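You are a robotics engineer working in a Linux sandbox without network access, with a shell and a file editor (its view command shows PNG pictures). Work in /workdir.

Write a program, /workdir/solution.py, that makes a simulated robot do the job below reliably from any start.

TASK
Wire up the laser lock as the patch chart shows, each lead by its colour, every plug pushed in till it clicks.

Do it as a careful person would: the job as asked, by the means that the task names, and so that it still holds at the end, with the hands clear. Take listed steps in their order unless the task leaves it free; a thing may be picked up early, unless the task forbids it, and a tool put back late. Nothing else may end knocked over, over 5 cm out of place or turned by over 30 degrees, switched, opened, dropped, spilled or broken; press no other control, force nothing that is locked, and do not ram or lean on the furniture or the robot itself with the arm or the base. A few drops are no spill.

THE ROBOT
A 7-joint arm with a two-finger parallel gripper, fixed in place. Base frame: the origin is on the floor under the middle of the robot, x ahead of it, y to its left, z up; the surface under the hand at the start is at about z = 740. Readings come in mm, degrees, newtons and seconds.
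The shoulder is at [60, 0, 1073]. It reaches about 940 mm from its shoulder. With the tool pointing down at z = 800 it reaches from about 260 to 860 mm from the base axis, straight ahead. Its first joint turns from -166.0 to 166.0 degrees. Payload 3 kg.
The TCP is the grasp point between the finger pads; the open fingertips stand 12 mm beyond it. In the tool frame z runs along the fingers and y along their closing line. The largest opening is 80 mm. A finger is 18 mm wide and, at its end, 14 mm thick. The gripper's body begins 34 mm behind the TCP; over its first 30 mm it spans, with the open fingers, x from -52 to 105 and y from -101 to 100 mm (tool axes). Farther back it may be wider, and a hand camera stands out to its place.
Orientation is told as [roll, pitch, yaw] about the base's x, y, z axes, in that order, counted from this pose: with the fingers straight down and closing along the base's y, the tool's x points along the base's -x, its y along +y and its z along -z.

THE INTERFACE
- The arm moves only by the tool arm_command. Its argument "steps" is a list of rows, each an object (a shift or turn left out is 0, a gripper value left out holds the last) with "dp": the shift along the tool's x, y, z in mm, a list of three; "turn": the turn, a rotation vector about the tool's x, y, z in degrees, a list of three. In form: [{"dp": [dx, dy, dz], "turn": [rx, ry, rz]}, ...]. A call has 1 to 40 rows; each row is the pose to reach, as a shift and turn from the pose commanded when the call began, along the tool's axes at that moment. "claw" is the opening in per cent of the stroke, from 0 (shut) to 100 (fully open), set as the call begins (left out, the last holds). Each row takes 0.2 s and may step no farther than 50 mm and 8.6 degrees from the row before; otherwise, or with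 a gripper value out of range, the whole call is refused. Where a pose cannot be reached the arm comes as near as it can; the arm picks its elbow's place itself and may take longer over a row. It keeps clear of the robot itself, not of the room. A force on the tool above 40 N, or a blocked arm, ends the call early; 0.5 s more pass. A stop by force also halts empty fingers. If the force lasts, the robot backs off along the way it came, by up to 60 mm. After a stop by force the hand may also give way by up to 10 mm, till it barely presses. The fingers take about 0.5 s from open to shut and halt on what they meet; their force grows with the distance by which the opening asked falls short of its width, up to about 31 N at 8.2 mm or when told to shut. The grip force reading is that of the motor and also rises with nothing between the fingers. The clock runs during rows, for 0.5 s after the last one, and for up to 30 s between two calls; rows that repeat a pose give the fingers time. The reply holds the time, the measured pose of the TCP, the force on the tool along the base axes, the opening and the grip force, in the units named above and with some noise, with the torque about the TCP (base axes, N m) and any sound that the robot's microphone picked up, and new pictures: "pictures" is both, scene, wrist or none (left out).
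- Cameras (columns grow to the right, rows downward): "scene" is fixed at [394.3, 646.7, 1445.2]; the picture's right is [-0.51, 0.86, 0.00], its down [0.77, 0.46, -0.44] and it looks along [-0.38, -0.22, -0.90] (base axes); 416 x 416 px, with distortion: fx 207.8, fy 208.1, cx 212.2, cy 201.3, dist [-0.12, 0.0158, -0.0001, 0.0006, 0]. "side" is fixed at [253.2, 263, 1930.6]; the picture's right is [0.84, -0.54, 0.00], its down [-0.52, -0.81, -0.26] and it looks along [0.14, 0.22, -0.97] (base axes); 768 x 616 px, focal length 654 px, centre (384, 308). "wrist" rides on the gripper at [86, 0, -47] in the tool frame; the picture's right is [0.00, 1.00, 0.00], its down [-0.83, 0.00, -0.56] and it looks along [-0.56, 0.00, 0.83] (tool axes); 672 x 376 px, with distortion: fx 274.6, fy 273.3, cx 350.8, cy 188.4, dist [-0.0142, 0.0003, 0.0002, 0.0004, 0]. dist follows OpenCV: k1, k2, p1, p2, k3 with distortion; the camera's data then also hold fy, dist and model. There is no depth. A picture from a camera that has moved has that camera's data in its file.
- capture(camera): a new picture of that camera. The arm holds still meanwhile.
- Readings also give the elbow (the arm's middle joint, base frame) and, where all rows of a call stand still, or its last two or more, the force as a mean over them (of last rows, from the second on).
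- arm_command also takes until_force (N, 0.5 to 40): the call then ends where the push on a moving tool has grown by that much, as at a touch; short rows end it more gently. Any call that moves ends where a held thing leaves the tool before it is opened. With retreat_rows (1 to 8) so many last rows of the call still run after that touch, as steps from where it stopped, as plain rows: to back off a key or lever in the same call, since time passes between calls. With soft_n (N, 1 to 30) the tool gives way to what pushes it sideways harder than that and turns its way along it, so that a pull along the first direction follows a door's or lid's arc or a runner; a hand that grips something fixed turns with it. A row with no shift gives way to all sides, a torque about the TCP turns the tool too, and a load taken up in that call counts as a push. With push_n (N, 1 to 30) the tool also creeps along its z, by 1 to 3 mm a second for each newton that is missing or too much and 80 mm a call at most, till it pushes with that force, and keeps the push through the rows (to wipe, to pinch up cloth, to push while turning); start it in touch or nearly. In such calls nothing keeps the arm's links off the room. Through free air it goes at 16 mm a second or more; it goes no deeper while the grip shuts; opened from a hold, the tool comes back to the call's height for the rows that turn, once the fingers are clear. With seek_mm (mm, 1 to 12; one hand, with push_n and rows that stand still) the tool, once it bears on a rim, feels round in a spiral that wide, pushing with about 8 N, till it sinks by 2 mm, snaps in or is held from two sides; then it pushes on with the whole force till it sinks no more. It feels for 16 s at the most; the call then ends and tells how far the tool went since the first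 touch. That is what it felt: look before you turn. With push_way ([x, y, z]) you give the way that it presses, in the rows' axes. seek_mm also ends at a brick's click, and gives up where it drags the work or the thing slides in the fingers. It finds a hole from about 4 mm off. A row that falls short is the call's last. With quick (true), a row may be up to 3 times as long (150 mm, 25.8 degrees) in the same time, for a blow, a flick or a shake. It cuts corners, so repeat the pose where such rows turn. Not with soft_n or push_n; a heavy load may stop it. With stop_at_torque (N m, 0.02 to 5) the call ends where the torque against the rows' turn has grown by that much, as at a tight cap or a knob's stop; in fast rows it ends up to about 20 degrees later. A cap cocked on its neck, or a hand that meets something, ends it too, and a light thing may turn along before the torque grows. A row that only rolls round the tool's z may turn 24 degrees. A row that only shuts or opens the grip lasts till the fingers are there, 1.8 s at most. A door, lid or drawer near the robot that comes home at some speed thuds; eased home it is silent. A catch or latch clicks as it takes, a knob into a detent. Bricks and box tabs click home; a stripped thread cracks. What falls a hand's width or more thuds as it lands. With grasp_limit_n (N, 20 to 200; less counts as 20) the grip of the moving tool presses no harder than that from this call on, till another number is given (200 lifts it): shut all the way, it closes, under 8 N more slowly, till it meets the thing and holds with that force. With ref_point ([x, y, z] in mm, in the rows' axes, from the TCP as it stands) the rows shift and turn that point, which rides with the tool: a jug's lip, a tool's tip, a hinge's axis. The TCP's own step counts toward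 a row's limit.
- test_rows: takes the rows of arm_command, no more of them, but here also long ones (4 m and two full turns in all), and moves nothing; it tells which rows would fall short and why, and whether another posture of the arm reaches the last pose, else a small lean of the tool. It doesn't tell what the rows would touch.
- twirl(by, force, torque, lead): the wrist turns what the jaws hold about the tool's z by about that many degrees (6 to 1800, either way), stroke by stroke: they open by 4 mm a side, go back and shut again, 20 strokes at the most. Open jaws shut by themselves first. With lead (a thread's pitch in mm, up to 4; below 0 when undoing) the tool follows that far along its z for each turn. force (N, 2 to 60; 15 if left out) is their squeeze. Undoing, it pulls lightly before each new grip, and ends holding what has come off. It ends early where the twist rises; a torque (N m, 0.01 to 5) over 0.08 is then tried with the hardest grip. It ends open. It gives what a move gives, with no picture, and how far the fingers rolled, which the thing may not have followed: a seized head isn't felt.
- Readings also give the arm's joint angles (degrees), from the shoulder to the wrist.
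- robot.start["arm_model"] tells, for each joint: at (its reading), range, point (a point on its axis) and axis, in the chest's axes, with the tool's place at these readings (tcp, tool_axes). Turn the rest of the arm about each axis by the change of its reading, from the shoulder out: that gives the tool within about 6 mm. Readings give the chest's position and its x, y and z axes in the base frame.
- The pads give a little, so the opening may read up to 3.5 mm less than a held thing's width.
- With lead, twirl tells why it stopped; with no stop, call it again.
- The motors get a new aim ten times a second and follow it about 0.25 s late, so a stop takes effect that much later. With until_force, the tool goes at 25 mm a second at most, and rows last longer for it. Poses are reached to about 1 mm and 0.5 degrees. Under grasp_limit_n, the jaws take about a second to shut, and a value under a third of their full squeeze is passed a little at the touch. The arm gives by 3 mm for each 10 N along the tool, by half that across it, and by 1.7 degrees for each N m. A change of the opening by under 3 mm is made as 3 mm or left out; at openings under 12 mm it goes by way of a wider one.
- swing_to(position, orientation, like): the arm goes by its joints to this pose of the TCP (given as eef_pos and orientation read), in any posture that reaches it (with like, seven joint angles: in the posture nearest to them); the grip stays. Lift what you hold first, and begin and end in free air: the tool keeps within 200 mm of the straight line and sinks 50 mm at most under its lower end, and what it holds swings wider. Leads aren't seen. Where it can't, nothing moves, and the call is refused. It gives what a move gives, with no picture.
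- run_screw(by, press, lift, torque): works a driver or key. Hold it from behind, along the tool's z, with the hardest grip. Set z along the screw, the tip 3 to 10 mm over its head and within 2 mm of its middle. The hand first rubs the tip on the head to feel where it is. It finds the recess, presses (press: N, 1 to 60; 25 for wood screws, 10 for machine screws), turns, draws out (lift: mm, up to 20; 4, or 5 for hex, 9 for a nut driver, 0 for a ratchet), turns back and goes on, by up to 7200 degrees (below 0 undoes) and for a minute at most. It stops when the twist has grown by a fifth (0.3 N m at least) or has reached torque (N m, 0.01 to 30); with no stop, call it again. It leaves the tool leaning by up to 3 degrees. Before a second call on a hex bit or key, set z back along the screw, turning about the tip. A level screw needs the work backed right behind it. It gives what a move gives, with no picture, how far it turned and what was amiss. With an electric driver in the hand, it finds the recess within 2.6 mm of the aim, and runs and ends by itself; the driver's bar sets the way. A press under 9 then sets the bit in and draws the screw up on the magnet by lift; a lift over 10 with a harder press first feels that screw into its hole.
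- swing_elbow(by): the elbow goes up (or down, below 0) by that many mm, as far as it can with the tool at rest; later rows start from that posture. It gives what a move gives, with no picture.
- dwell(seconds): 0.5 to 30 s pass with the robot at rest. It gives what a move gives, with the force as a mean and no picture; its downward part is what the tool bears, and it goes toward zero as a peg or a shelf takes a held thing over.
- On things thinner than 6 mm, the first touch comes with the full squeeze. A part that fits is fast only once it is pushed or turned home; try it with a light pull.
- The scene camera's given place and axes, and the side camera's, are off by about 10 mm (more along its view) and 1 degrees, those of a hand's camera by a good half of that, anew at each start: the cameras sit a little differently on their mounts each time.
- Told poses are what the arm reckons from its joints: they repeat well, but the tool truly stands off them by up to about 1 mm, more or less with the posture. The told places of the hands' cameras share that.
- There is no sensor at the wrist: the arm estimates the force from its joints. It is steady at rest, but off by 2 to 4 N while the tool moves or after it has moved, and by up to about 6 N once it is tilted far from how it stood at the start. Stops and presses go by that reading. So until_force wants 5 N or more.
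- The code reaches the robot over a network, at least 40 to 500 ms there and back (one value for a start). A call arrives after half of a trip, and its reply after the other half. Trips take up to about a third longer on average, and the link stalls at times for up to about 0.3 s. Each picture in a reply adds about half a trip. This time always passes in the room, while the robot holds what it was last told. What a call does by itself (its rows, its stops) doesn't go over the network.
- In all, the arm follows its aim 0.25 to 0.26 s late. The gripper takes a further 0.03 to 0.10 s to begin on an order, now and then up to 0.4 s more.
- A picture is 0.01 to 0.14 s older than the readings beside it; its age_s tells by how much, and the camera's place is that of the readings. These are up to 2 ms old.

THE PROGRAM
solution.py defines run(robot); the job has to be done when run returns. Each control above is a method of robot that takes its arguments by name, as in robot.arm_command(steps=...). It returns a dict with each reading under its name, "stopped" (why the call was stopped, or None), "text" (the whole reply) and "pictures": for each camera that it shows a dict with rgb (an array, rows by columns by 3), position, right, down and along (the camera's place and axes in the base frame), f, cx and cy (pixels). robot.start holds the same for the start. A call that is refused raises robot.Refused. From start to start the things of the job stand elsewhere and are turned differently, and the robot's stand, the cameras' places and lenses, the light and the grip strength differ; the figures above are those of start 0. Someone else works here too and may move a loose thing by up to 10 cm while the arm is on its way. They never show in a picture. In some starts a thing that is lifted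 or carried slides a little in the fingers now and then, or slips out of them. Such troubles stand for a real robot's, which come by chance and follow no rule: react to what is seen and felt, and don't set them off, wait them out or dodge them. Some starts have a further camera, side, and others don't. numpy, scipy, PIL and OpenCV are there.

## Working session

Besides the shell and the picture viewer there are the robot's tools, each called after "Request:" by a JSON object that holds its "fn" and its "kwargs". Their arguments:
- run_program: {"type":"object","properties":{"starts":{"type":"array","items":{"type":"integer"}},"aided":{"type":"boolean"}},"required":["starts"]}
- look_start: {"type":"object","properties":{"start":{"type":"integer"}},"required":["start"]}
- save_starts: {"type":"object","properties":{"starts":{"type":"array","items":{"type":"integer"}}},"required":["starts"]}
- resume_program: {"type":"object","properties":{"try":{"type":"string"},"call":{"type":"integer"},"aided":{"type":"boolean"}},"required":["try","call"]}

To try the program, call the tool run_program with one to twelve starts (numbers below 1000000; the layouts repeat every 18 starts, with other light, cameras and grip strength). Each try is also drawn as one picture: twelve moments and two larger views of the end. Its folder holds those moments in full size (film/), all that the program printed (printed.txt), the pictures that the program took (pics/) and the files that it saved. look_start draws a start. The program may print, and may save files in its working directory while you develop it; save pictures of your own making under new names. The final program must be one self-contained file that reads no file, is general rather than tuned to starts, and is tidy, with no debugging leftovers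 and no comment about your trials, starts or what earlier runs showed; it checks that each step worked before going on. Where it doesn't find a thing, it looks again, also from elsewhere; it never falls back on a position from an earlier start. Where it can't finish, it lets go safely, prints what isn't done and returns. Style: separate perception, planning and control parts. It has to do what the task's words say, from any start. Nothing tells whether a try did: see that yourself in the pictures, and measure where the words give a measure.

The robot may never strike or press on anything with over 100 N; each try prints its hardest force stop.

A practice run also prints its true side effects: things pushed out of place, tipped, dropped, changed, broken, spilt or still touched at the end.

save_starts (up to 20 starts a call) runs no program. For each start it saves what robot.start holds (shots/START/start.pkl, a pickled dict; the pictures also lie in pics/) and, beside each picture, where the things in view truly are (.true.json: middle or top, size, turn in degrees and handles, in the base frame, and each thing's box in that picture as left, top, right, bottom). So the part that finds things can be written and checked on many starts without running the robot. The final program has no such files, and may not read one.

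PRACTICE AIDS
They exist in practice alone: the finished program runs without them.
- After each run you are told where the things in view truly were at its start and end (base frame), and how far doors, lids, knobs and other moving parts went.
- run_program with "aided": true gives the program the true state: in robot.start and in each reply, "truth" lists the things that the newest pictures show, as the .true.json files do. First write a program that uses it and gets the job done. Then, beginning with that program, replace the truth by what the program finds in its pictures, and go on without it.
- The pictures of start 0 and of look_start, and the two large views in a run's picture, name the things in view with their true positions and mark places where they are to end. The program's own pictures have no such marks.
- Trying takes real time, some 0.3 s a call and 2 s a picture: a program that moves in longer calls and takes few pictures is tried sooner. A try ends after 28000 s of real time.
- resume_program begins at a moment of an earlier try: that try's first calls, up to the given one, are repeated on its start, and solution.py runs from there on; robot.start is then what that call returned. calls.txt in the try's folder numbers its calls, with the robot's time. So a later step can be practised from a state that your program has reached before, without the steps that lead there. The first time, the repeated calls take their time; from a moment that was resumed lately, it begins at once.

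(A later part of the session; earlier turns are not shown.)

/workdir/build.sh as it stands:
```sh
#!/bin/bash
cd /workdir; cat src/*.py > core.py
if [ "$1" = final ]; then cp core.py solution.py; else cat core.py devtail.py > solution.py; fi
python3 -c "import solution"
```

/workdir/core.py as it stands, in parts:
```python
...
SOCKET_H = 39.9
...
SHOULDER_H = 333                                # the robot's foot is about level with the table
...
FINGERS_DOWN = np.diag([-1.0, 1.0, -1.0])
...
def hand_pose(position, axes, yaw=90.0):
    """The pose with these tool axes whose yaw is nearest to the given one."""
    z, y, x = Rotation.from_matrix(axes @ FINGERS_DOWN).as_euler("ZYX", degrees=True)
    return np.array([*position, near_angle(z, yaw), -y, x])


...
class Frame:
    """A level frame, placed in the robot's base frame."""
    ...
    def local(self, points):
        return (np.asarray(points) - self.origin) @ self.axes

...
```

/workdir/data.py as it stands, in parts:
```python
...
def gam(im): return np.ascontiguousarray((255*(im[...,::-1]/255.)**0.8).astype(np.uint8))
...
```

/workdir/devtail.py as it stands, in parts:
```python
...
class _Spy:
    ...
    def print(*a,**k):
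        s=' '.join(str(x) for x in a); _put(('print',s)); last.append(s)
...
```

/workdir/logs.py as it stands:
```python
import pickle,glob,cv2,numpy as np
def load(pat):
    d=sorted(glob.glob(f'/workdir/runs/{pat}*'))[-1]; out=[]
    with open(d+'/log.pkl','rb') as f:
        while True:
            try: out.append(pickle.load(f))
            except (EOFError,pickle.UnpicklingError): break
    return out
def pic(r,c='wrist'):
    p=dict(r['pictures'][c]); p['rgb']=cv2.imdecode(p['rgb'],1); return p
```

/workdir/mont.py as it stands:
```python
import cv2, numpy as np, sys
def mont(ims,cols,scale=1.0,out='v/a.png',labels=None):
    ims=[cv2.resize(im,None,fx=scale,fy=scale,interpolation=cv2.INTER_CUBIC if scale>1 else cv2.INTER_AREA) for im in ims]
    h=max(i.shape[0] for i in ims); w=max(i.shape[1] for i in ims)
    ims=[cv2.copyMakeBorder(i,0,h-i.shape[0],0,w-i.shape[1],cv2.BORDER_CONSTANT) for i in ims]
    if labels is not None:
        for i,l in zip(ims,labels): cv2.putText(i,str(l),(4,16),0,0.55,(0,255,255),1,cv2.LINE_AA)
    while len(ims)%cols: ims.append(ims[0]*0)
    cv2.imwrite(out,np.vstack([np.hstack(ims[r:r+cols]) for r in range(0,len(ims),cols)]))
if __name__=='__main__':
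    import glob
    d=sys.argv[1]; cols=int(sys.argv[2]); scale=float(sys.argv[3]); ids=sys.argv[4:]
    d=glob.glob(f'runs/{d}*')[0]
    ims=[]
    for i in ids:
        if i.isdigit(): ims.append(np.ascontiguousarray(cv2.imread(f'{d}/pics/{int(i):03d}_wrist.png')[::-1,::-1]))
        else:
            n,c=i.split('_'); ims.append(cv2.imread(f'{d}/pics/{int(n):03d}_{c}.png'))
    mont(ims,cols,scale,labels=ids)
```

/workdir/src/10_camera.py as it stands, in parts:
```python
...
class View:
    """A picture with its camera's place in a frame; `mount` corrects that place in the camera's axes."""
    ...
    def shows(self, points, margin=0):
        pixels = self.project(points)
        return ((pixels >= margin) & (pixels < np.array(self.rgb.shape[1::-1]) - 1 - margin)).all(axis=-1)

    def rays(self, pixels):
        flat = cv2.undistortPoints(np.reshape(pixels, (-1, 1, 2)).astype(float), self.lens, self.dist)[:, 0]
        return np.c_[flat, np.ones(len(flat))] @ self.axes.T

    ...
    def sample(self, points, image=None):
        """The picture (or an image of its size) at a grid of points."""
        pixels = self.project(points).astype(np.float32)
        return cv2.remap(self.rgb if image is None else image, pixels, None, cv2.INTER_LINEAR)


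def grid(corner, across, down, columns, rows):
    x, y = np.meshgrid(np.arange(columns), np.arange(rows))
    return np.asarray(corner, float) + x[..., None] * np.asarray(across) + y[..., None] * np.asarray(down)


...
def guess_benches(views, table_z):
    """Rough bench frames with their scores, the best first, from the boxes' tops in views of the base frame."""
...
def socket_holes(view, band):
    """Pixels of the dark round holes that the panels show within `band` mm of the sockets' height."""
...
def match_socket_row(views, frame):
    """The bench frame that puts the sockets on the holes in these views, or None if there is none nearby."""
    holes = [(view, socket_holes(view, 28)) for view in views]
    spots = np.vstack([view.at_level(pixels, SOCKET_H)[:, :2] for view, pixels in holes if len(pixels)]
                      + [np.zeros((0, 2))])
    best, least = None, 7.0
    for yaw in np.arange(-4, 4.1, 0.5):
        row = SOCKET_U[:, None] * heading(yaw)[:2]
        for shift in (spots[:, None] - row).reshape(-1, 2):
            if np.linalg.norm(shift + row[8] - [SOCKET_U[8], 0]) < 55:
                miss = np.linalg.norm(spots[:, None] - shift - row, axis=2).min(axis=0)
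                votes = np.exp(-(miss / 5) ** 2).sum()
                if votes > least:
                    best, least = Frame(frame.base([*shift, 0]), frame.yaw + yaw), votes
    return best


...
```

```bash
cd /workdir && cat > t16.py <<'EOF'
from data import *
from mont import mont
np.set_printoptions(suppress=True,linewidth=200,precision=2)
ims=[]
for run in sorted(glob.glob('runs/010*')+glob.glob('runs/012*')):
    L=load(run[5:]); s=L[0][1]
    tz=s['chest position'][2]-SHOULDER_H
    F=guess_benches([View(pic(s,c),Frame()) for c in s['pictures'] if c!='wrist'],tz)[0][1]
    P=[pic(e[4]) for e in L if e[0]=='call' and 'wrist' in e[4]['pictures']]
    F2=match_socket_row([View(p,F) for p in P[:2]],F)
    o,y=[e[2] for e in L if e[0]=='note' and e[1]=='cal'][0][:2]
    print(run,[len(socket_holes(View(p,F),28)) for p in P[:2]],F.local(o),y-F.yaw,F2 and F.local(F2.origin))
    for p in P[:1]:
        v=View(p,F); band=28; cell=.5
        points = grid([-70, 0, SOCKET_H + band + 9], [cell, 0, 0], [0, 0, -cell], 1680, int((2 * band + 18) / cell))
        im=gam(v.sample(points)); H=socket_holes(v,28)
        if len(H):
            r=v.rays(H); X=v.eye-r*(v.eye[1]/r[:,1])[:,None]
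            for x in X: cv2.circle(im,(int((x[0]+70)/cell),int((SOCKET_H+band+9-x[2])/cell)),18,(0,255,0))
        ims.append(im[:,:1300])
mont(ims,1,0.8)
EOF
python3 t16.py
```

```text
runs/010_start112 [10, 9] [  9.13 -29.14  -1.5 ] -1.5758469847935146 [ 10.49 -24.77   0.  ]Traceback (most recent call last):
  File "/workdir/t16.py", line 11, in <module>
    o,y=[e[2] for e in L if e[0]=='note' and e[1]=='cal'][0][:2]
        ~~~~~~~~~~~~~~~~~~~~~~~~~~~~~~~~~~~~~~~~~~~~~~~~~^^^
IndexError: list index out of range
```

View /workdir/v/a.png

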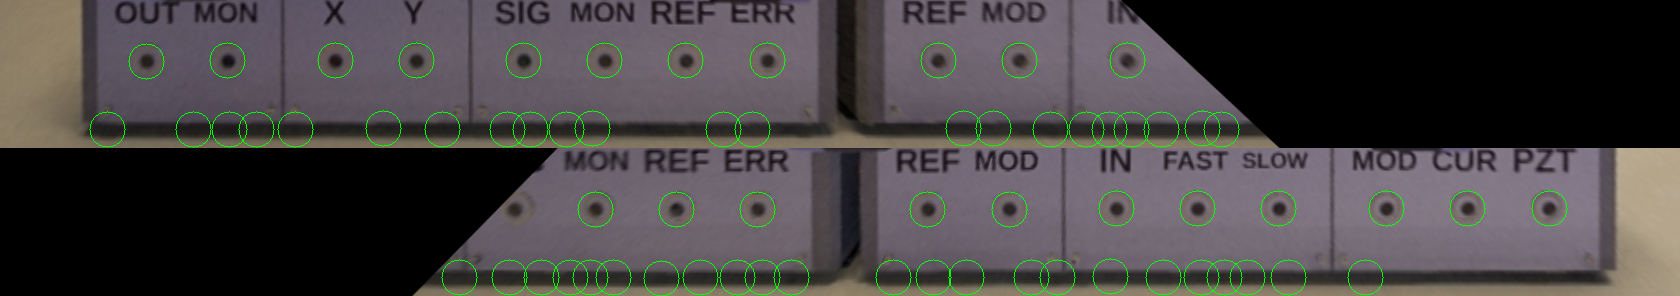

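```bash
cd /workdir && sed -i "s/o,y=\[e\[2\] for e in L if e\[0\]=='note' and e\[1\]=='cal'\]\[0\]\[:2\]/o,y=([e[2] for e in L if e[0]=='note' and e[1]=='cal']+[(F.origin,F.yaw)])[0][:2]/; s/socket_holes(View(p,F),28)/socket_holes(View(p,F),42)/; s/band=28/band=42/; s/socket_holes(v,28)/socket_holes(v,42)/" t16.py && sed -i 's/socket_holes(view, 28)/socket_holes(view, 42)/' src/10_camera.py && ./build.sh && python3 t16.py; tail -c 600 runs/010_start113/printed.txt
```

```text
runs/010_start112 [13, 14] [  9.13 -29.14  -1.5 ] -1.5758469847935146 [ 12.97 -26.1    0.  ]
runs/010_start113 [] [0. 0. 0.] 0.0 None
runs/010_start116 [15, 12] [-3.63  3.01 -0.86] 0.005823871931973201 [-4.15  1.49  0.  ]
runs/010_start120 [14, 14] [  8.43 -15.44   0.41] 0.008376837637858035 [  3.37 -21.38   0.  ]
runs/010_start121 [] [0. 0. 0.] 0.0 None
runs/010_start122 [12, 12] [-9.66 -3.34  0.04] -0.005002789911252137 [-8.62 -5.64  0.  ]
runs/010_start124 [13, 12] [ 0.32  3.46 -0.29] 0.06437129244100723 [3.63 1.74 0.  ]
runs/010_start125 [12, 12] [-9.29 -8.38 -0.84] -0.0024246063686348407 [-9.26 -5.66  0.  ]
runs/012_start126 [11, 11] [ 6.16  5.37 -0.71] -0.0731654503779702 [6.83 7.88 0.  ]
runs/012_start127 [11, 12] [-4.44  4.93  0.18] 0.0068793554793719815 [-2.46  2.29  0.  ]
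runs/012_start128 [11, 12] [14.24 -2.27 -0.23] -0.06076765038361249 [15.08  0.38  0.  ]
runs/012_start129 [11, 12] [ 8.07 -6.68 -0.63] 0.014965365323341995 [11.51  4.64  0.  ]
=arm.kinematics
                    ~~~~~~~~~~~~~~^^
  File "solution.py", line 608, in find_bench
    if self.calibrate(frame):
       ~~~~~~~~~~~~~~^^^^^^^
  File "solution.py", line 614, in calibrate
    pictures = [self.look_from(np.array([u, -170, 170, 90, 12, 0])) for u in (170, 500)]
                ~~~~~~~~~~~~~~^^^^^^^^^^^^^^^^^^^^^^^^^^^^^^^^^^^^^
  File "solution.py", line 600, in look_from
    self.arm.travel(pose)
    ~~~~~~~~~~~~~~~^^^^^^
  File "solution.py", line 580, in travel
    raise Trouble("a pose is out of reach")
<run_path>.Trouble: a pose is out of reach

wall 2 cpu 2
```

View /workdir/v/a.png

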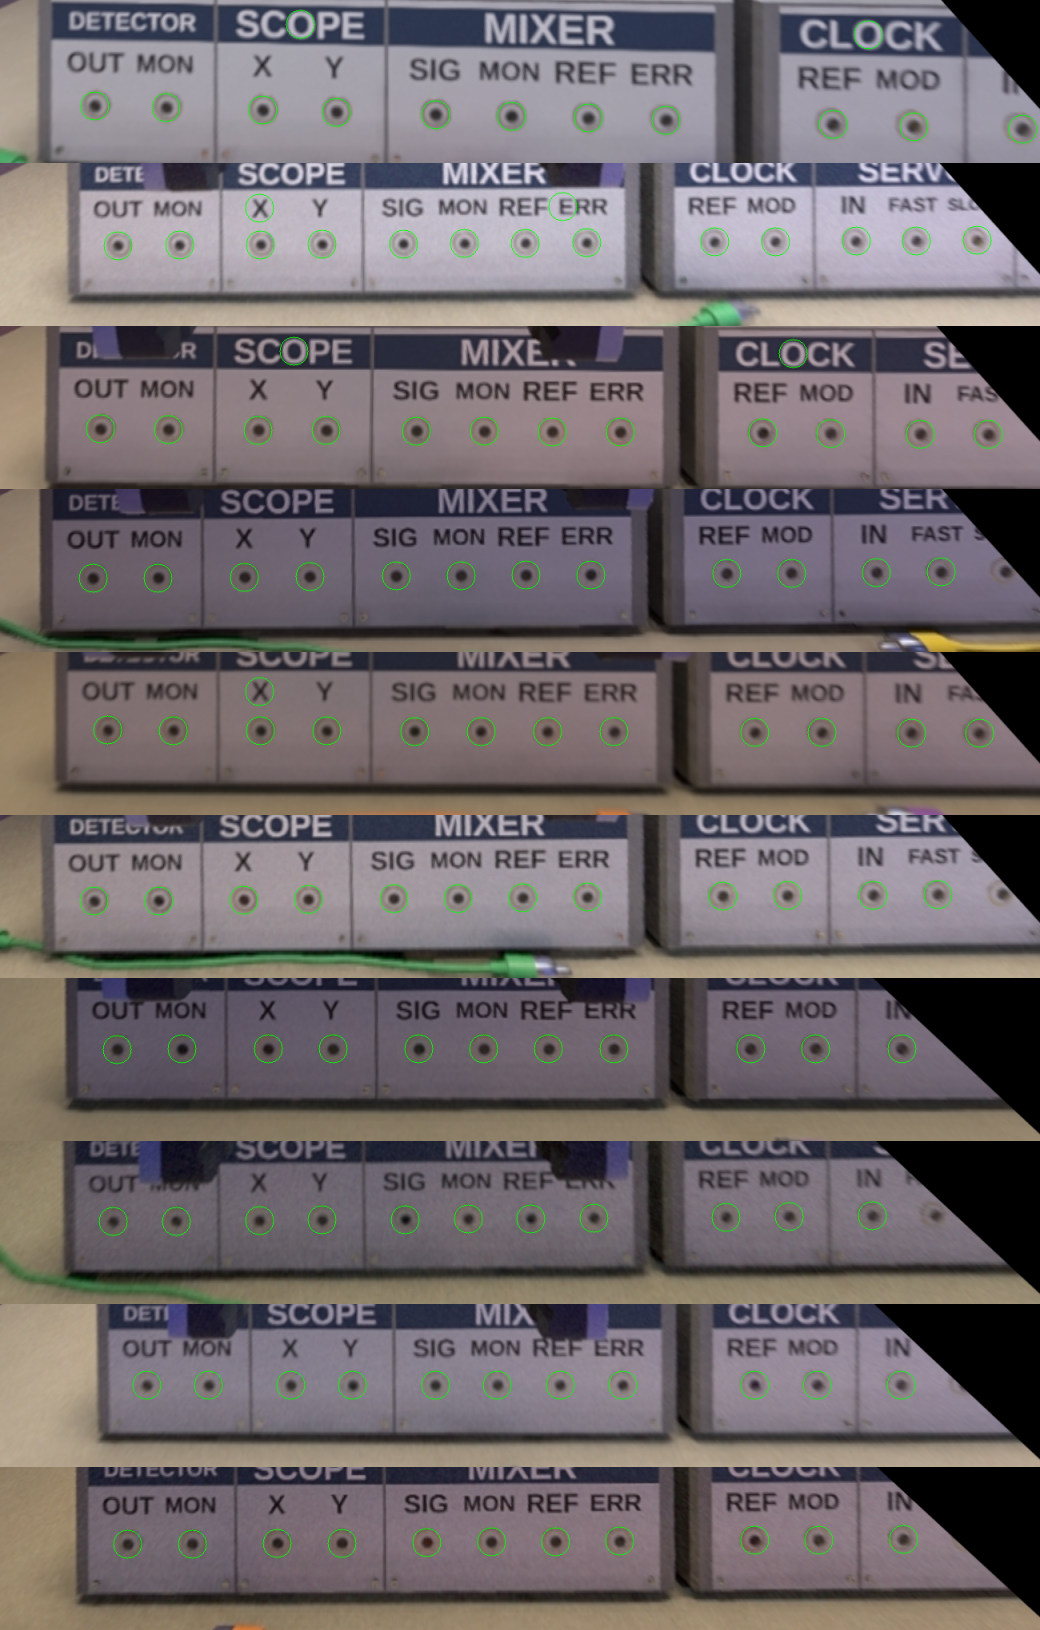

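Request:
{"fn": "run_program", "kwargs": {"starts": [126,129], "aided": true}}

```text
start 126: the program ran to its end; ended at 913 s after 429 calls; force stops 0; side effects: none; picture: runs/013_start126/film.png
truly, at the start (base frame, mm): red coaxial lead middle [522.0, 391.0, 743.0]; red plug middle [346.0, 382.0, 746.0], turned -86.0 degrees; red plug middle [698.0, 399.0, 746.0], turned 92.0 degrees; yellow coaxial lead middle [520.0, 430.0, 743.0]; yellow plug middle [344.0, 431.0, 746.0], turned 90.0 degrees; yellow plug middle [696.0, 431.0, 746.0], turned -89.0 degrees; green coaxial lead middle [-16.0, 516.0, 744.0]; green plug middle [157.0, 551.0, 746.0], turned 103.0 degrees; white coaxial lead middle [561.0, 473.0, 743.0]; white plug middle [385.0, 470.0, 746.0], turned -89.0 degrees; white plug middle [737.0, 475.0, 746.0], turned 90.0 degrees; blue coaxial lead middle [81.0, 381.0, 743.0]; blue plug middle [-95.0, 392.0, 746.0], turned -93.0 degrees; blue plug middle [257.0, 368.0, 746.0], turned 85.0 degrees; purple coaxial lead middle [518.0, 558.0, 743.0]; purple plug middle [343.0, 575.0, 746.0], turned 84.0 degrees
truly, at the end (base frame, mm): red coaxial lead middle [46.0, 511.0, 758.0]; red plug middle [-48.0, 591.0, 780.0], turned -180.0 degrees; red plug middle [138.0, 591.0, 780.0], turned -179.0 degrees; yellow coaxial lead middle [9.0, 502.0, 765.0]; yellow plug middle [45.0, 591.0, 779.0], turned -9.0 degrees; yellow plug middle [-8.0, 591.0, 780.0], turned -178.0 degrees; green coaxial lead middle [126.0, 502.0, 756.0]; green plug middle [85.0, 591.0, 780.0], turned 179.0 degrees; green plug middle [178.0, 591.0, 780.0], turned 180.0 degrees; white coaxial lead middle [269.0, 502.0, 759.0]; white plug middle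 [341.0, 589.0, 780.0], turned 174.0 degrees; white plug middle [218.0, 591.0, 780.0], turned 1.0 degrees; blue coaxial lead middle [349.0, 509.0, 759.0]; blue plug middle [258.0, 591.0, 780.0], turned 178.0 degrees; blue plug middle [435.0, 591.0, 780.0], turned 180.0 degrees; purple coaxial lead middle [57.0, 511.0, 754.0]
filled 16
wall 2169 cpu 46

start 129: the program ran to its end; ended at 1713 s after 838 calls; force stops 0; side effects: lk black lead a on the floor; lk black lead b on the floor; picture: runs/013_start129/film.png
truly, at the start (base frame, mm): red coaxial lead middle [622.0, 375.0, 743.0]; red plug middle [446.0, 372.0, 746.0], turned -88.0 degrees; red plug middle [798.0, 377.0, 746.0], turned 90.0 degrees; yellow coaxial lead middle [555.0, 425.0, 743.0]; yellow plug middle [379.0, 427.0, 746.0], turned 89.0 degrees; yellow plug middle [731.0, 424.0, 746.0], turned -89.0 degrees; green coaxial lead middle [7.0, 572.0, 743.0]; green plug middle [-161.0, 627.0, 746.0], turned -108.0 degrees; green plug middle [174.0, 516.0, 746.0], turned 71.0 degrees; white coaxial lead middle [470.0, 544.0, 743.0]; white plug middle [294.0, 533.0, 746.0], turned -87.0 degrees; white plug middle [646.0, 553.0, 746.0], turned 92.0 degrees; blue coaxial lead middle [143.0, 380.0, 743.0]; blue plug middle [-33.0, 366.0, 746.0], turned -85.0 degrees; blue plug middle [318.0, 392.0, 746.0], turned 93.0 degrees; purple coaxial lead middle [556.0, 504.0, 743.0]
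truly, at the end (base frame, mm): red coaxial lead middle [87.0, 514.0, 764.0]; red plug middle [1.0, 591.0, 780.0], turned 0.0 degrees; red plug middle [188.0, 591.0, 780.0], turned -50.0 degrees; yellow coaxial lead middle [73.0, 501.0, 757.0]; yellow plug middle [95.0, 591.0, 780.0], turned -1.0 degrees; yellow plug middle [41.0, 591.0, 780.0], turned 0.0 degrees; green coaxial lead middle [173.0, 501.0, 760.0]; green plug middle [134.0, 591.0, 780.0], turned 180.0 degrees; green plug middle [228.0, 591.0, 780.0], turned 180.0 degrees; white coaxial lead middle [322.0, 503.0, 758.0]; white plug middle [392.0, 590.0, 780.0], turned 1.0 degrees; white plug middle [268.0, 591.0, 780.0], turned -179.0 degrees; blue coaxial lead middle [398.0, 507.0, 762.0]; blue plug middle [308.0, 591.0, 780.0], turned 170.0 degrees; blue plug middle [485.0, 591.0, 780.0], turned -180.0 degrees; purple coaxial lead middle [527.0, 512.0, 759.0]
filled 14
wall 3684 cpu 102
```

```bash
cd /workdir && cat > pl.py <<'EOF'
import sys
from logs import *
for pat in sys.argv[1:]:
    n=0
    for e in load(pat):
        if e[0] in('call','refused'): n=e[1]
        if e[0]=='print': print(n,e[1].replace('array','').replace('np.float64','').replace('  ',' ').replace('. ',' ').replace('plug ','')[:170])
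        if e[0]=='refused': print(n,'refused',e[2],e[4][:50])
EOF
python3 pl.py 013_start126
```

```text
30 cal [-49 604 739.8] [0.11 0.36]
41  rake orange [ 33 -41  6.] 173 0 [ 65 -36 18 83 26  0.] [ 65 -155  17  83  15  0.] [-0.6 0.2 0.3] [-0.8 2.4 -0.8]
55  rake purple [743 -63  6.] -7 0 [714 -49 17 83 20  0.] [ 692 -121  17  83  15  0.] [ 0.4 -0.4 0.4] [-0.5 2.1 -1.6]
68  measured white [ 429.7 -132.4  5.7] 183 -0.1 0.86
71  gripped 11.5 [ 0.2 0.6 0.1 -0.2 0.1 0.1] [ 0.9 -1.8 0.7]
76  push 6 0 snap [ 0.6 2.5 -0.4] [ 1.1 -5.6 1 ] 11.5
76 white clicked into MIXER REF 152.2
81  far [ 548 -175  6.] [(([ 463., -174.,  6.]), 292, (0.86))]
87  measured white [ 465.5 -173.6  9.6] 294 6.1 0.29
87 trying again: the white has moved or is covered 170.9
94  far [ 548 -175  6.] [(([ 463., -175.,  6.]), 293, (0.86))]
100  measured white [ 466.4 -176.3  7.5] 294 2.5 0.23
100 trying again: the white has moved or is covered 193.3
107  far [ 548 -175  6.] [(([ 463., -175.,  6.]), 293, (0.87))]
112  pulled pop 11.2 None
117  push 8 0 snap [0.6 0.2 0 ] [ -1.2 -12.7  2.1] 11.2
117 white clicked into CLOCK REF 237.3
122  far [ 118 -190  6.] [(([ 111., -176.,  6.]), 194, (0.9))]
126  measured white [ 112.3 -177   6.8] 196 1.3 0.84
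129  gripped 11.2 [ 0.2 0.2 1.1 -0.1 0  0.2] [ 1.1 -0.4 5 ]
132  push 6 0 snap [0.4 1.3 0.1] [ -0.4 -10.6  4.6] 11.2
132 white clicked into MIXER REF 267.4
147  measured blue [ -49.3 -212.6  5.5] 174 0.2 0.85
150  gripped 11.8 [ 0.1 0.3 0.8 0.1 -0.2 0 ] [2.4 0.1 3 ]
155  push 7 0 snap [0.4 2.7 0.1] [-1.8 -7.3 0.2] 11.8
155 blue clicked into MIXER ERR 324.1
160  far [ 578 -190  6.] [(([ 573., -202.,  6.]), 338, (0.88))]
164  measured blue [ 574.4 -202.8  6.2] 336 1.0 0.8
167  gripped 11.2 [-0.4 0.2 0.8 0.1 -0 -0.2] [0 0 2.5]
170  push 10 0 snap [0.4 1.2 0.2] [ -1 -10.9  0.8] 11.2
170 blue clicked into SERVO IN 355.5
183  measured green [189.1 -87.9  5.5] 45 -1.2 0.92
186  gripped 11.5 [-0.3 -0  0.8 0.3 0.2 -0.2] [0.1 2.7 3.8]
191  push 5 0 snap [0.4 2.3 0.1] [ 1.8 -10.2  0.1] 11.5
191 green clicked into MIXER MON 404.8
196  far [ -34 -205  6.] [(([ -14., -207.,  6.]), 194, (0.92))]
200  measured green [ -14.4 -208.5  6 ] 196 1.3 0.87
203  gripped 11.8 [ 0.2 -0.1 -0.1 -0.1 -0.1 0 ] [-0.1 2  0.2]
206  push 3 0 snap [ 0.7 2 -0.2] [ 2.7 -8.8 -0.3] 11.5
206 green clicked into SCOPE Y 434.5
221  measured purple [ 735.2 -123   6.3] 348 -0.5 0.93
224  gripped 11.5 [-0.1 -0.1 -0.3 -0.2 0  0 ] [-1.4 2.4 0.3]
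229  push 9 0 snap [ 0.5 0.3 -0.6] [ -0.3 -11.7 -1.3] 11.5
229 purple clicked into CLOCK MOD 486.2
234  far [ 158 -190  6.] [(([ 186., -166.,  6.]), 178, (0.89))]
238  measured purple [ 186.3 -166.9  6.1] 177 -0.9 0.87
241  gripped 11.5 [ 0.8 0.6 1.5 0.1 -0.1 -0.2] [-0.3 1.5 5.6]
244  push 13 0 snap [0.6 1.2 0.4] [-2.8 -9.7 2.1] 11.5
244 purple clicked into LASER MOD 516.0
260  rake yellow [ 534 -121  6.] 242 0 [536 -86 17 132 20  0.] [ 536 -150  17 132  15  0.] [ 0.1 0.3 -0 ] [0.2 1.5 1.2]
274  rake black [ 11 -56  6.] 193 0 [ 39 -39 17 103 20  0.] [ -7 -193  17 103  15  0.] [-0.1 -0.2 -0 ] [-0.2 2  0.2]
287  measured red [ 751.1 -203.1  5.6] 5 -1.1 0.89
290  gripped 11.8 [-0.1 0.5 0  0.1 -0  0 ] [1.1 1.3 0.5]
295  push 4 0 snap [ 0.4 1.7 -0.4] [ -1 -10.3  1.8] 11.8
295 red clicked into MIXER SIG 628.0
300  far [ -96 -175  6.] [(([ -82., -179.,  6.]), 185, (0.89))]
304  measured red [ -82 -179.8  6.1] 185 -0.0 0.96
307  gripped 11.8 [ 0.1 0.1 0  0.3 0.1 -0.1] [1 2.1 1.7]
310  push 0 0 snap [ 0.7 2.5 -0.4] [-0.5 -7.6 -0.2] 11.8
310 red clicked into DETECTOR OUT 656.5
323  measured yellow [ 548.9 -153.6  6.4] 234 -1.2 0.79
326  gripped 11.8 [-0.3 0.6 1.8 -0.1 -0.1 -0.2] [-2.1 2.1 5.4]
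331  push 2 0 snap [0.9 2.8 1.1] [-0.5 -5.1 3.3] 11.8
331 yellow clicked into SCOPE X 704.4
336  far [ 375 -175  6.] [(([ 333., -157.,  6.]), 11, (0.9))]
340  measured yellow [ 333.8 -156.6  5.9] 13 -0.9 0.88
343  gripped 11.8 [ 0.3 -0.1 0.4 -0.1 -0.1 -0.1] [-0.6 2.5 1.3]
346  push 1 0 snap [ 0.5 1.3 -0.3] [ 1.2 -11.1  3.2] 11.5
346 yellow clicked into DETECTOR MON 732.0
359  measured orange [ 34.5 -185.2  6.2] 210 -0.4 0.75
362  gripped 11.8 [-0.3 0.4 0.7 -0.1 -0.1 -0.1] [0.8 2.3 5.9]
368  push 14 0 snap [ 0.4 2.5 -0.1] [-0.7 -6.6 0 ] 11.5
368 orange clicked into LASER CUR 784.2
373  far [ 384 -190  6.] [(([ 399., -168.,  6.]), 178, (0.92))]
377  measured orange [ 398.3 -167.9  5.7] 176 -0.8 0.93
380  gripped 11.5 [ 0.5 0.2 0  0.2 -0  0 ] [1.3 2.9 1.8]
383  push 11 0 snap [0.6 1.7 0 ] [-1.8 -9.9 3.1] 11.5
383 orange clicked into SERVO FAST 812.5
396  measured black [ -7.5 -191.1  5.1] 240 1.5 0.67
399  gripped 11.8 [ 0.1 0.4 0.1 0  0.1 -0.1] [0.4 1 0.1]
405  push 15 0 snap [ 0.5 1.8 -0.7] [-1.6 -5.8 -0.7] 11.8
405 black clicked into LASER PZT 867.7
410  far [ 424 -190  6.] [(([ 441., -197.,  6.]), 197, (0.81))]
414  measured black [ 441.2 -198.3  5.8] 195 0.6 0.91
417  gripped 11.8 [ 0.4 0.1 -0.6 0.1 0.1 0.1] [1 2.5 2.1]
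420  push 12 0 snap [ 0.3 1.7 -0.7] [ 1.1 -5.1 0.2] 11.8
420 black clicked into SERVO SLOW 896.8
429 filled 16
```

View /workdir/runs/013_start126/film.png

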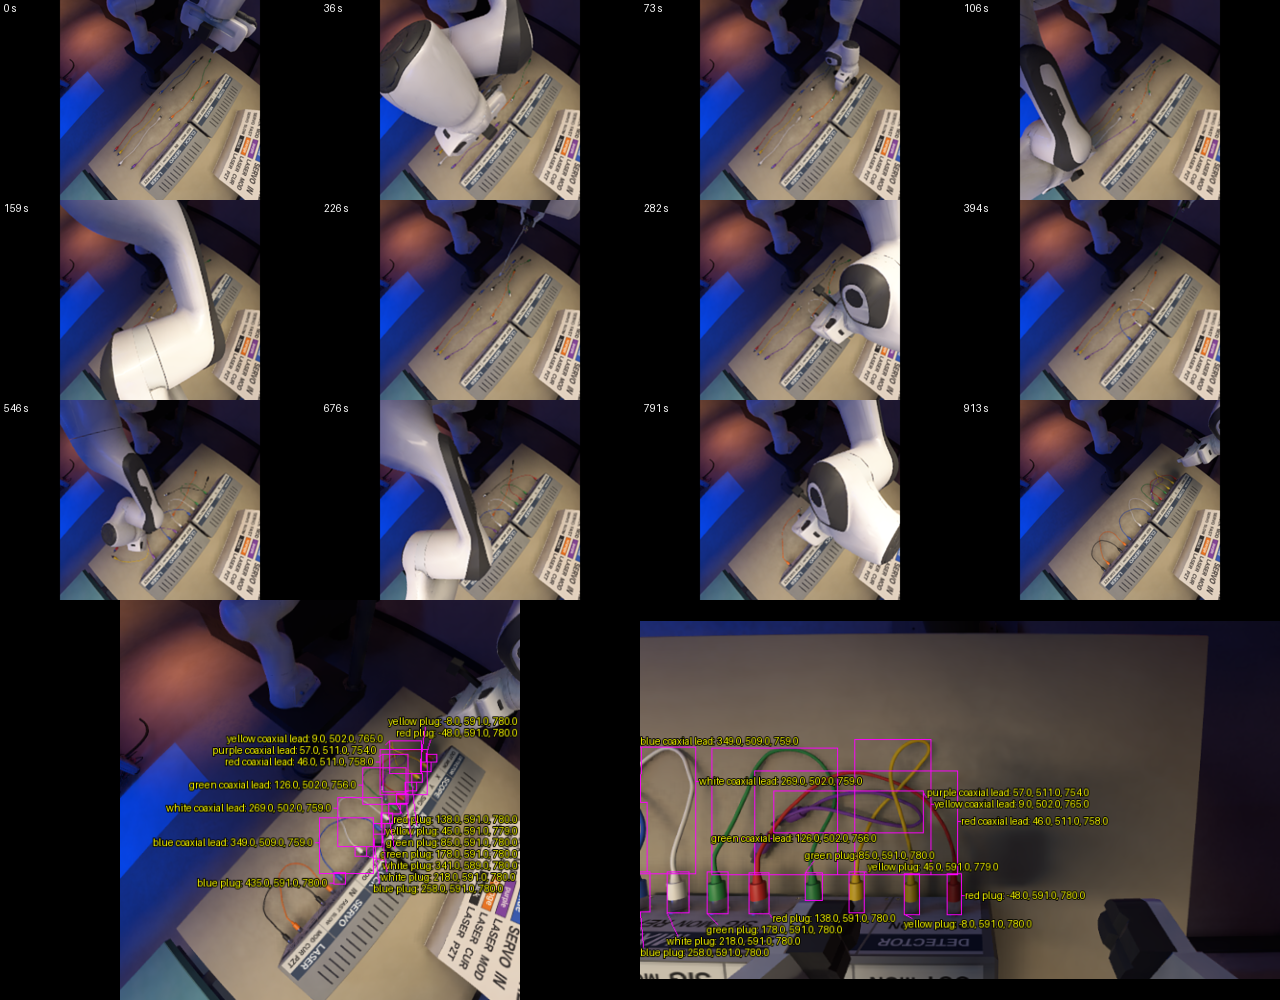

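```bash
cd /workdir && cat > t17.py <<'EOF'
from data import *
np.set_printoptions(suppress=True,linewidth=200,precision=1)
import sys
L=load(sys.argv[1]); o,y,m,S=[e[2] for e in L if e[0]=='note' and e[1]=='cal'][0]; F=Frame(o,y)
for e in L:
    if e[0]=='call':
        r=e[4]
        if (r.get('heard') and r['heard']!='snap') or (r.get('stopped') and not 'until' in str(e[3].keys())): print(e[1],e[2],r['time_s'],F.local(r['eef_pos']),r.get('heard'),r['stopped'],r['contact_force'],r['width'])
        if r.get('truth'): T=r['truth']
print([(t['name'],F.local(t['centre']).round(1).tolist()) for t in T if 'plug' in t['name']])
EOF
python3 t17.py 013_start126; python3 t17.py 013_start129;  python3 pl.py 013_start129 | grep -v "measured\|gripped" | cut -c1-110 | head -90
```

```text
112 arm_command 216.9 [266.  -45.   50.4] pop None [1.8, 1.1, -0.7] 11.2
327 arm_command 688.5 [ 595.5 -158.4  410.1] pop, pop None [1.4, 3.1, 0.1] 11.8
[('red plug', [1.0, -13.0, 40.2]), ('red plug', [187.0, -13.0, 40.2]), ('yellow plug', [94.0, -13.0, 39.2]), ('yellow plug', [41.0, -13.0, 40.2]), ('green plug', [134.0, -13.0, 40.2]), ('green plug', [227.0, -13.0, 40.2]), ('white plug', [390.0, -15.0, 40.2]), ('white plug', [267.0, -13.0, 40.2]), ('blue plug', [307.0, -13.0, 40.2]), ('blue plug', [484.0, -13.0, 40.2])]
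103 arm_command 200.0 [ 93.  -44.9  50.1] pop None [0.7, -0.4, 2.0] 11.4
761 arm_command 1603.0 [ 262.  -200.2  149.7] thud, thud None [-0.4, -0.2, 0.4] 22.8
[('red plug', [-0.2, -13.1, 40.2]), ('red plug', [186.8, -13.3, 40.2]), ('yellow plug', [93.8, -13.2, 40.2]), ('yellow plug', [39.8, -13.1, 40.2]), ('green plug', [132.8, -13.2, 40.2]), ('green plug', [226.8, -13.4, 40.2]), ('white plug', [390.8, -14.6, 40.2]), ('white plug', [266.8, -13.4, 40.2]), ('blue plug', [306.8, -13.5, 40.2]), ('blue plug', [483.8, -13.7, 40.2])]
30 cal [ 1.1 604.1 739.8] [0.11 0.35]
43  rake white [648 -51  6.] 3 0 [616 -42 17 93 20  0.] [ 576 -176  17  93  15  0.] [ 0 -0.5 0.4] [ 0.8 -0.1 0
59  rake orange [ 76 -25  6.] 176 78 [145 -31 18 76 30  0.] [ 145 -191  17  76  15  0.] [-0.2 1.3 1.7] [ 0.7 -
72  rake green [-105 -21  6.] 134 0 [-76 -36 17 44 20  0.] [ -27 -200  17  44  15  0.] [ 0.2 0 -0.1] [ 1.5 -0.
93  push 2 0 snap [-0.4 1.6 -0.1] [ -0.6 -11.1  4.4] 11.4
93 yellow clicked into SCOPE X 181.9
98  far [-179 -190  6.] [(([-124., -186.,  6.]), 175, (0.93))]
103  pulled pop 11.4 None
108  push 1 0 snap [-0.1 -0.3 -0.6] [ 0.9 -17  3 ] 11.4
108 yellow clicked into DETECTOR MON 219.6
113  far [ 322 -175  6.] [(([ 262., -178.,  6.]), 9, (0.93))]
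123  push 2 0 snap [-0.1 2.2 0.4] [ -0.9 -10.3  2.6] 11.6
123 yellow clicked into SCOPE X 246.1
142 trying again: the slipped or the carry was stopped: time_s: 289.4
eef_pos: [426.2, 562.4, 790.0]
orientation: [0.1, -21.0, 90.2]
contact_force: [-0.2, 0.0, 0.3]
wrist_tor
165  push 3 0 snap [-0.1 2 -0.5] [ -0.3 -11  2 ] 11.8
165 green clicked into SCOPE Y 338.6
170  far [ 415 -175  6.] [(([ 398., -184.,  6.]), 354, (0.91))]
180  push 5 0 snap [-0.1 1.8 -0.9] [ -1.5 -11.7  1.9] 11.6
180 green clicked into MIXER MON 367.9
202  push 6 0 snap [ 0  2.4 -0.5] [ 1 -8.6 1.9] 11.6
202 white clicked into MIXER REF 419.2
207  far [ 548 -175  6.] [(([ 519., -173.,  6.]), 0, (0.84))]
217  push 8 0 snap [0.1 2.5 0.6] [-2.5 -9  1.5] 11.7
217 white clicked into CLOCK REF 445.9
240  push 9 0 snap [-0.3 2.4 -1.2] [ -2.8 -12.4  3.1] 11.8
240 purple clicked into CLOCK MOD 494.7
245  far [ 702 -190  6.] [(([ 651., -232.,  6.]), 289, (0.89))]
255  push 13 0 snap [-0.2 2.2 -1 ] [-3.2 -8.8 1.3] 12.0
255 purple clicked into LASER MOD 525.1
276  push 14 0 snap [0.3 1.6 0 ] [ -4.4 -11.4  3.1] 11.4
276 orange clicked into LASER CUR 574.2
281  far [ 374 -175  6.] [(([ 392., -196.,  6.]), 194, (0.91))]
291  push 11 0 snap [ 0.1 1.3 -0.1] [ -2.6 -11.3  2.9] 11.4
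291 orange clicked into SERVO FAST 601.4
312  push 7 0 snap [ 0.1 1.4 -0.5] [ -2.2 -11.8  3 ] 11.4
312 blue clicked into MIXER ERR 648.0
317  far [ 578 -190  6.] [(([ 575., -178.,  6.]), -8, (0.9))]
327  push 10 0 snap [-0  2.1 -0.4] [ -1.8 -11.2  2.1] 11.6
327 blue clicked into SERVO IN 675.3
348  push 4 0 snap [-0.1 2  0 ] [ 0.6 -12.9  4.6] 11.6
348 red clicked into MIXER SIG 722.0
353  far [ 458 -190  6.] [(([ 445., -194.,  6.]), -5, (0.92))]
363  push 0 0 snap [-0.3 1.8 -0.3] [ 0.6 -11.1  3.2] 11.6
363 red clicked into DETECTOR OUT 749.8
381  rake black [-124 -165  6.] 160 0 [ -89 -164  17  80  20  0.] [ -89 -210  17  80  15  0.] [0.5 0.1 0.4] [0
572 trying again: no room for a finger behind the black 1208.5
584 trying again: no room for a finger behind the black 1232.9
619  rake black [-142 -165  6.] 199 0 [-116 -145  17 109  20  0.] [-116 -190  17 109  15  0.] [ 0 -0.3 3.8] [0
630 trying again: the black is not where it was 1323.4
645  rake black [-93 -30  6.] 141 0 [-61 -40 17 41 20  0.] [ -61 -195  17  41  15  0.] [-0.3 -0.1 0.1] [-0.4 -
719  rake black [ -7 -170  6.] 190 0 [ 22 -155  17 100  20  0.] [ 22 -194  17 100  15  0.] [ 0.6 -0  0.2] [ 0.
768 trying again: no can be taken 1615.7
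777 trying again: no can be taken 1628.1
786 trying again: no can be taken 1641.2
795 trying again: no can be taken 1654.9
804 trying again: no can be taken 1666.9
813 trying again: no can be taken 1678.4
822 trying again: no can be taken 1689.4
831 trying again: no can be taken 1703.3
838 filled 14
```

```bash
cd /workdir && cat > top.py <<'EOF'
# top.py run [from to]: rectified overhead mosaics of each survey
from data import *
from mont import mont
import sys
def surveys(pat):
    L=load(pat); o,y,m,S=[e[2] for e in L if e[0]=='note' and e[1]=='cal'][0]; F=Frame(o,y); out=[]; cur=[]; on=False
    for e in L:
        if e[0]=='note' and e[1]=='cal': on=True
        if not on: continue
        if e[0]=='call' and 'eef_pos' in e[4]:
            r=e[4]; h=F.local(r['eef_pos'])[2]
            if 'wrist' in r['pictures'] and h>170 and r['width']>60:
                v=View(pic(r),F,m); v.n=e[1]; v.hand=hand_pose(F.local(r['eef_pos']),F.axes.T@Rotation.from_euler('xyz',r['orientation'],degrees=True).as_matrix()@FINGERS_DOWN); v.opening=r['width']; cur.append(v)
            elif cur and (h<165 or r['width']<60): out.append([cur,None]); cur=[]
        if e[0]=='note' and e[1]=='plan': out.append([cur,e[2]]); cur=[]
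    if cur: out.append([cur,None])
    return out,S,F,L
def mosaic(views,cell=1.5):
    G=grid([-270,60,4],[cell,0,0],[0,-cell,0],int(1220/cell),int(360/cell)); im=np.zeros(G.shape,np.uint8); best=np.full(G.shape[:2],1e9)
    for v in views:
        d=np.where(v.shows(G),np.linalg.norm(G-v.eye,axis=2),1e9); k=d<best; im[k]=v.sample(G)[k]; best=np.minimum(best,d)
    return gam(im)
if __name__=='__main__':
    SS,S,F,L=surveys(sys.argv[1]); a,b=(int(sys.argv[2]),int(sys.argv[3])) if len(sys.argv)>2 else (0,9999); ims=[];lab=[]
    px=lambda p:(int((p[0]+270)/1.5),int((60-p[1])/1.5))
    for views,plan in SS:
        if not views or not a<=views[0].n<=b: continue
        im=mosaic(views); t=str(views[0].n)
        if plan and plan[1]:
            m=plan[1]; cv2.circle(im,px(m['plug']['at']),14,(255,255,255)); t+=f" {m['_']} {m['plug']['colour']} {m.get('socket','')}"
            P=m.get('path') or m.get('stroke'); cv2.polylines(im,[np.array([px(m['plug']['at'])]+[px(p) for p in P])],False,(255,255,0))
            if m.get('far_plug'): cv2.drawMarker(im,px(m['far_plug']['at']),(255,255,0),markerSize=8)
        ims.append(im); lab.append(t)
    mont(ims[:14],2,labels=lab[:14])
EOF
python3 top.py 013_start126 0 330
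```

```text
(no output)
```

View /workdir/v/a.png

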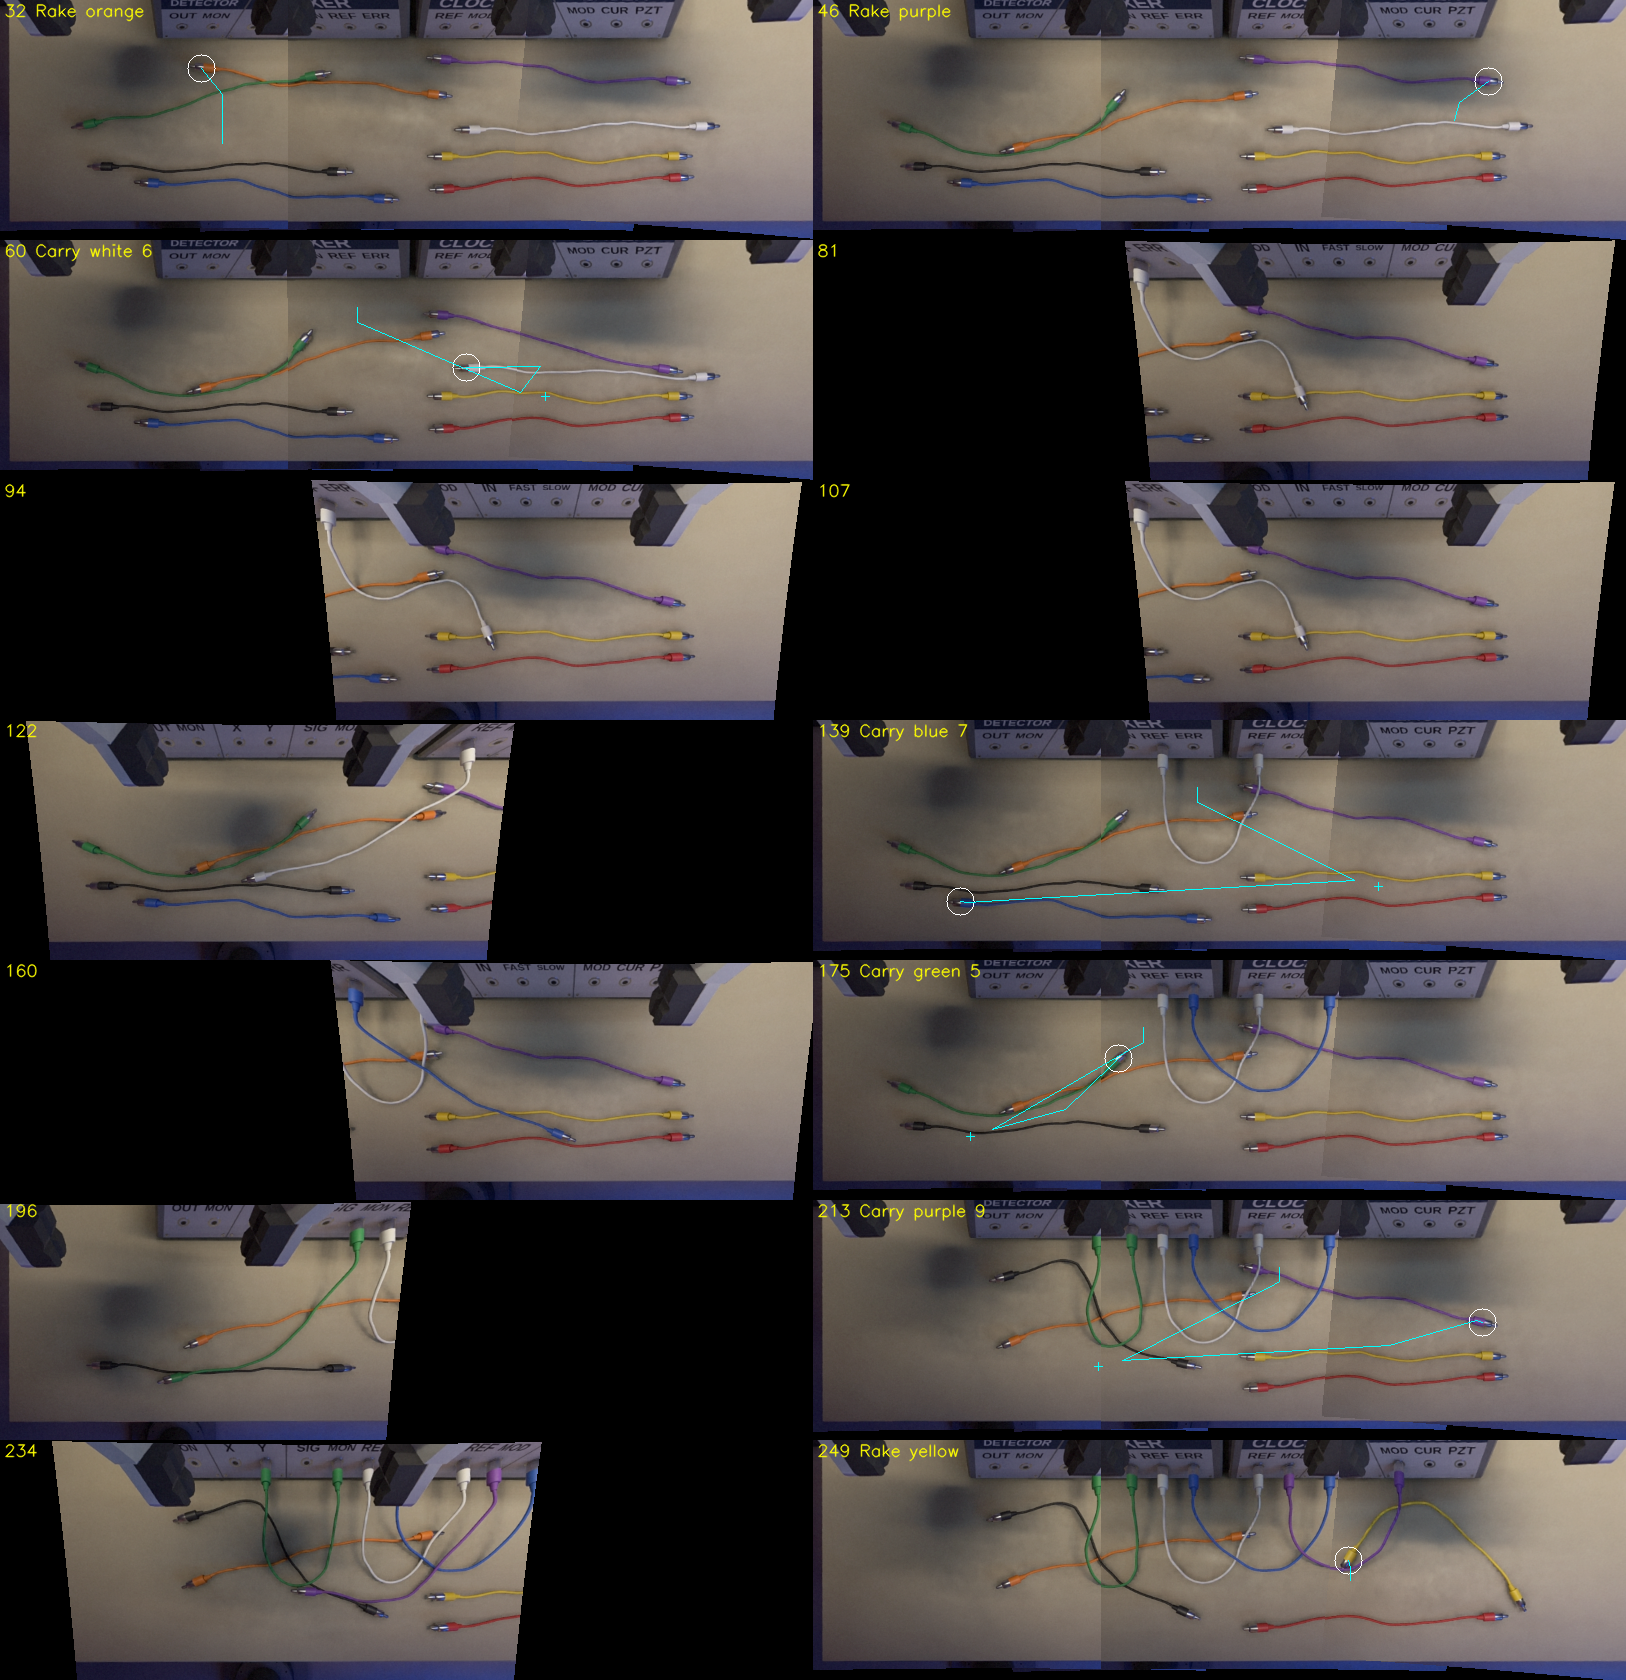

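```bash
cd /workdir && cat > cl.py <<'EOF'
# cl.py run cols scale n n n : wrist pictures (upright) of calls
from data import *
from mont import mont
import sys
L=load(sys.argv[1]); P={e[1]:e[4] for e in L if e[0]=='call' and 'wrist' in e[4]['pictures']}
ns=[]
for a in sys.argv[4:]:
    lo,hi=(a.split('-')*2)[:2] if '-' in a else (a,a); ns+=[n for n in P if int(lo)<=n<=int(hi)]
mont([gam(pic(P[n])['rgb'])[::-1,::-1].copy() for n in ns],int(sys.argv[2]),float(sys.argv[3]),labels=ns)
EOF
python3 cl.py 013_start126 3 0.85 197-206 235-244 87
```

```text
(no output)
```

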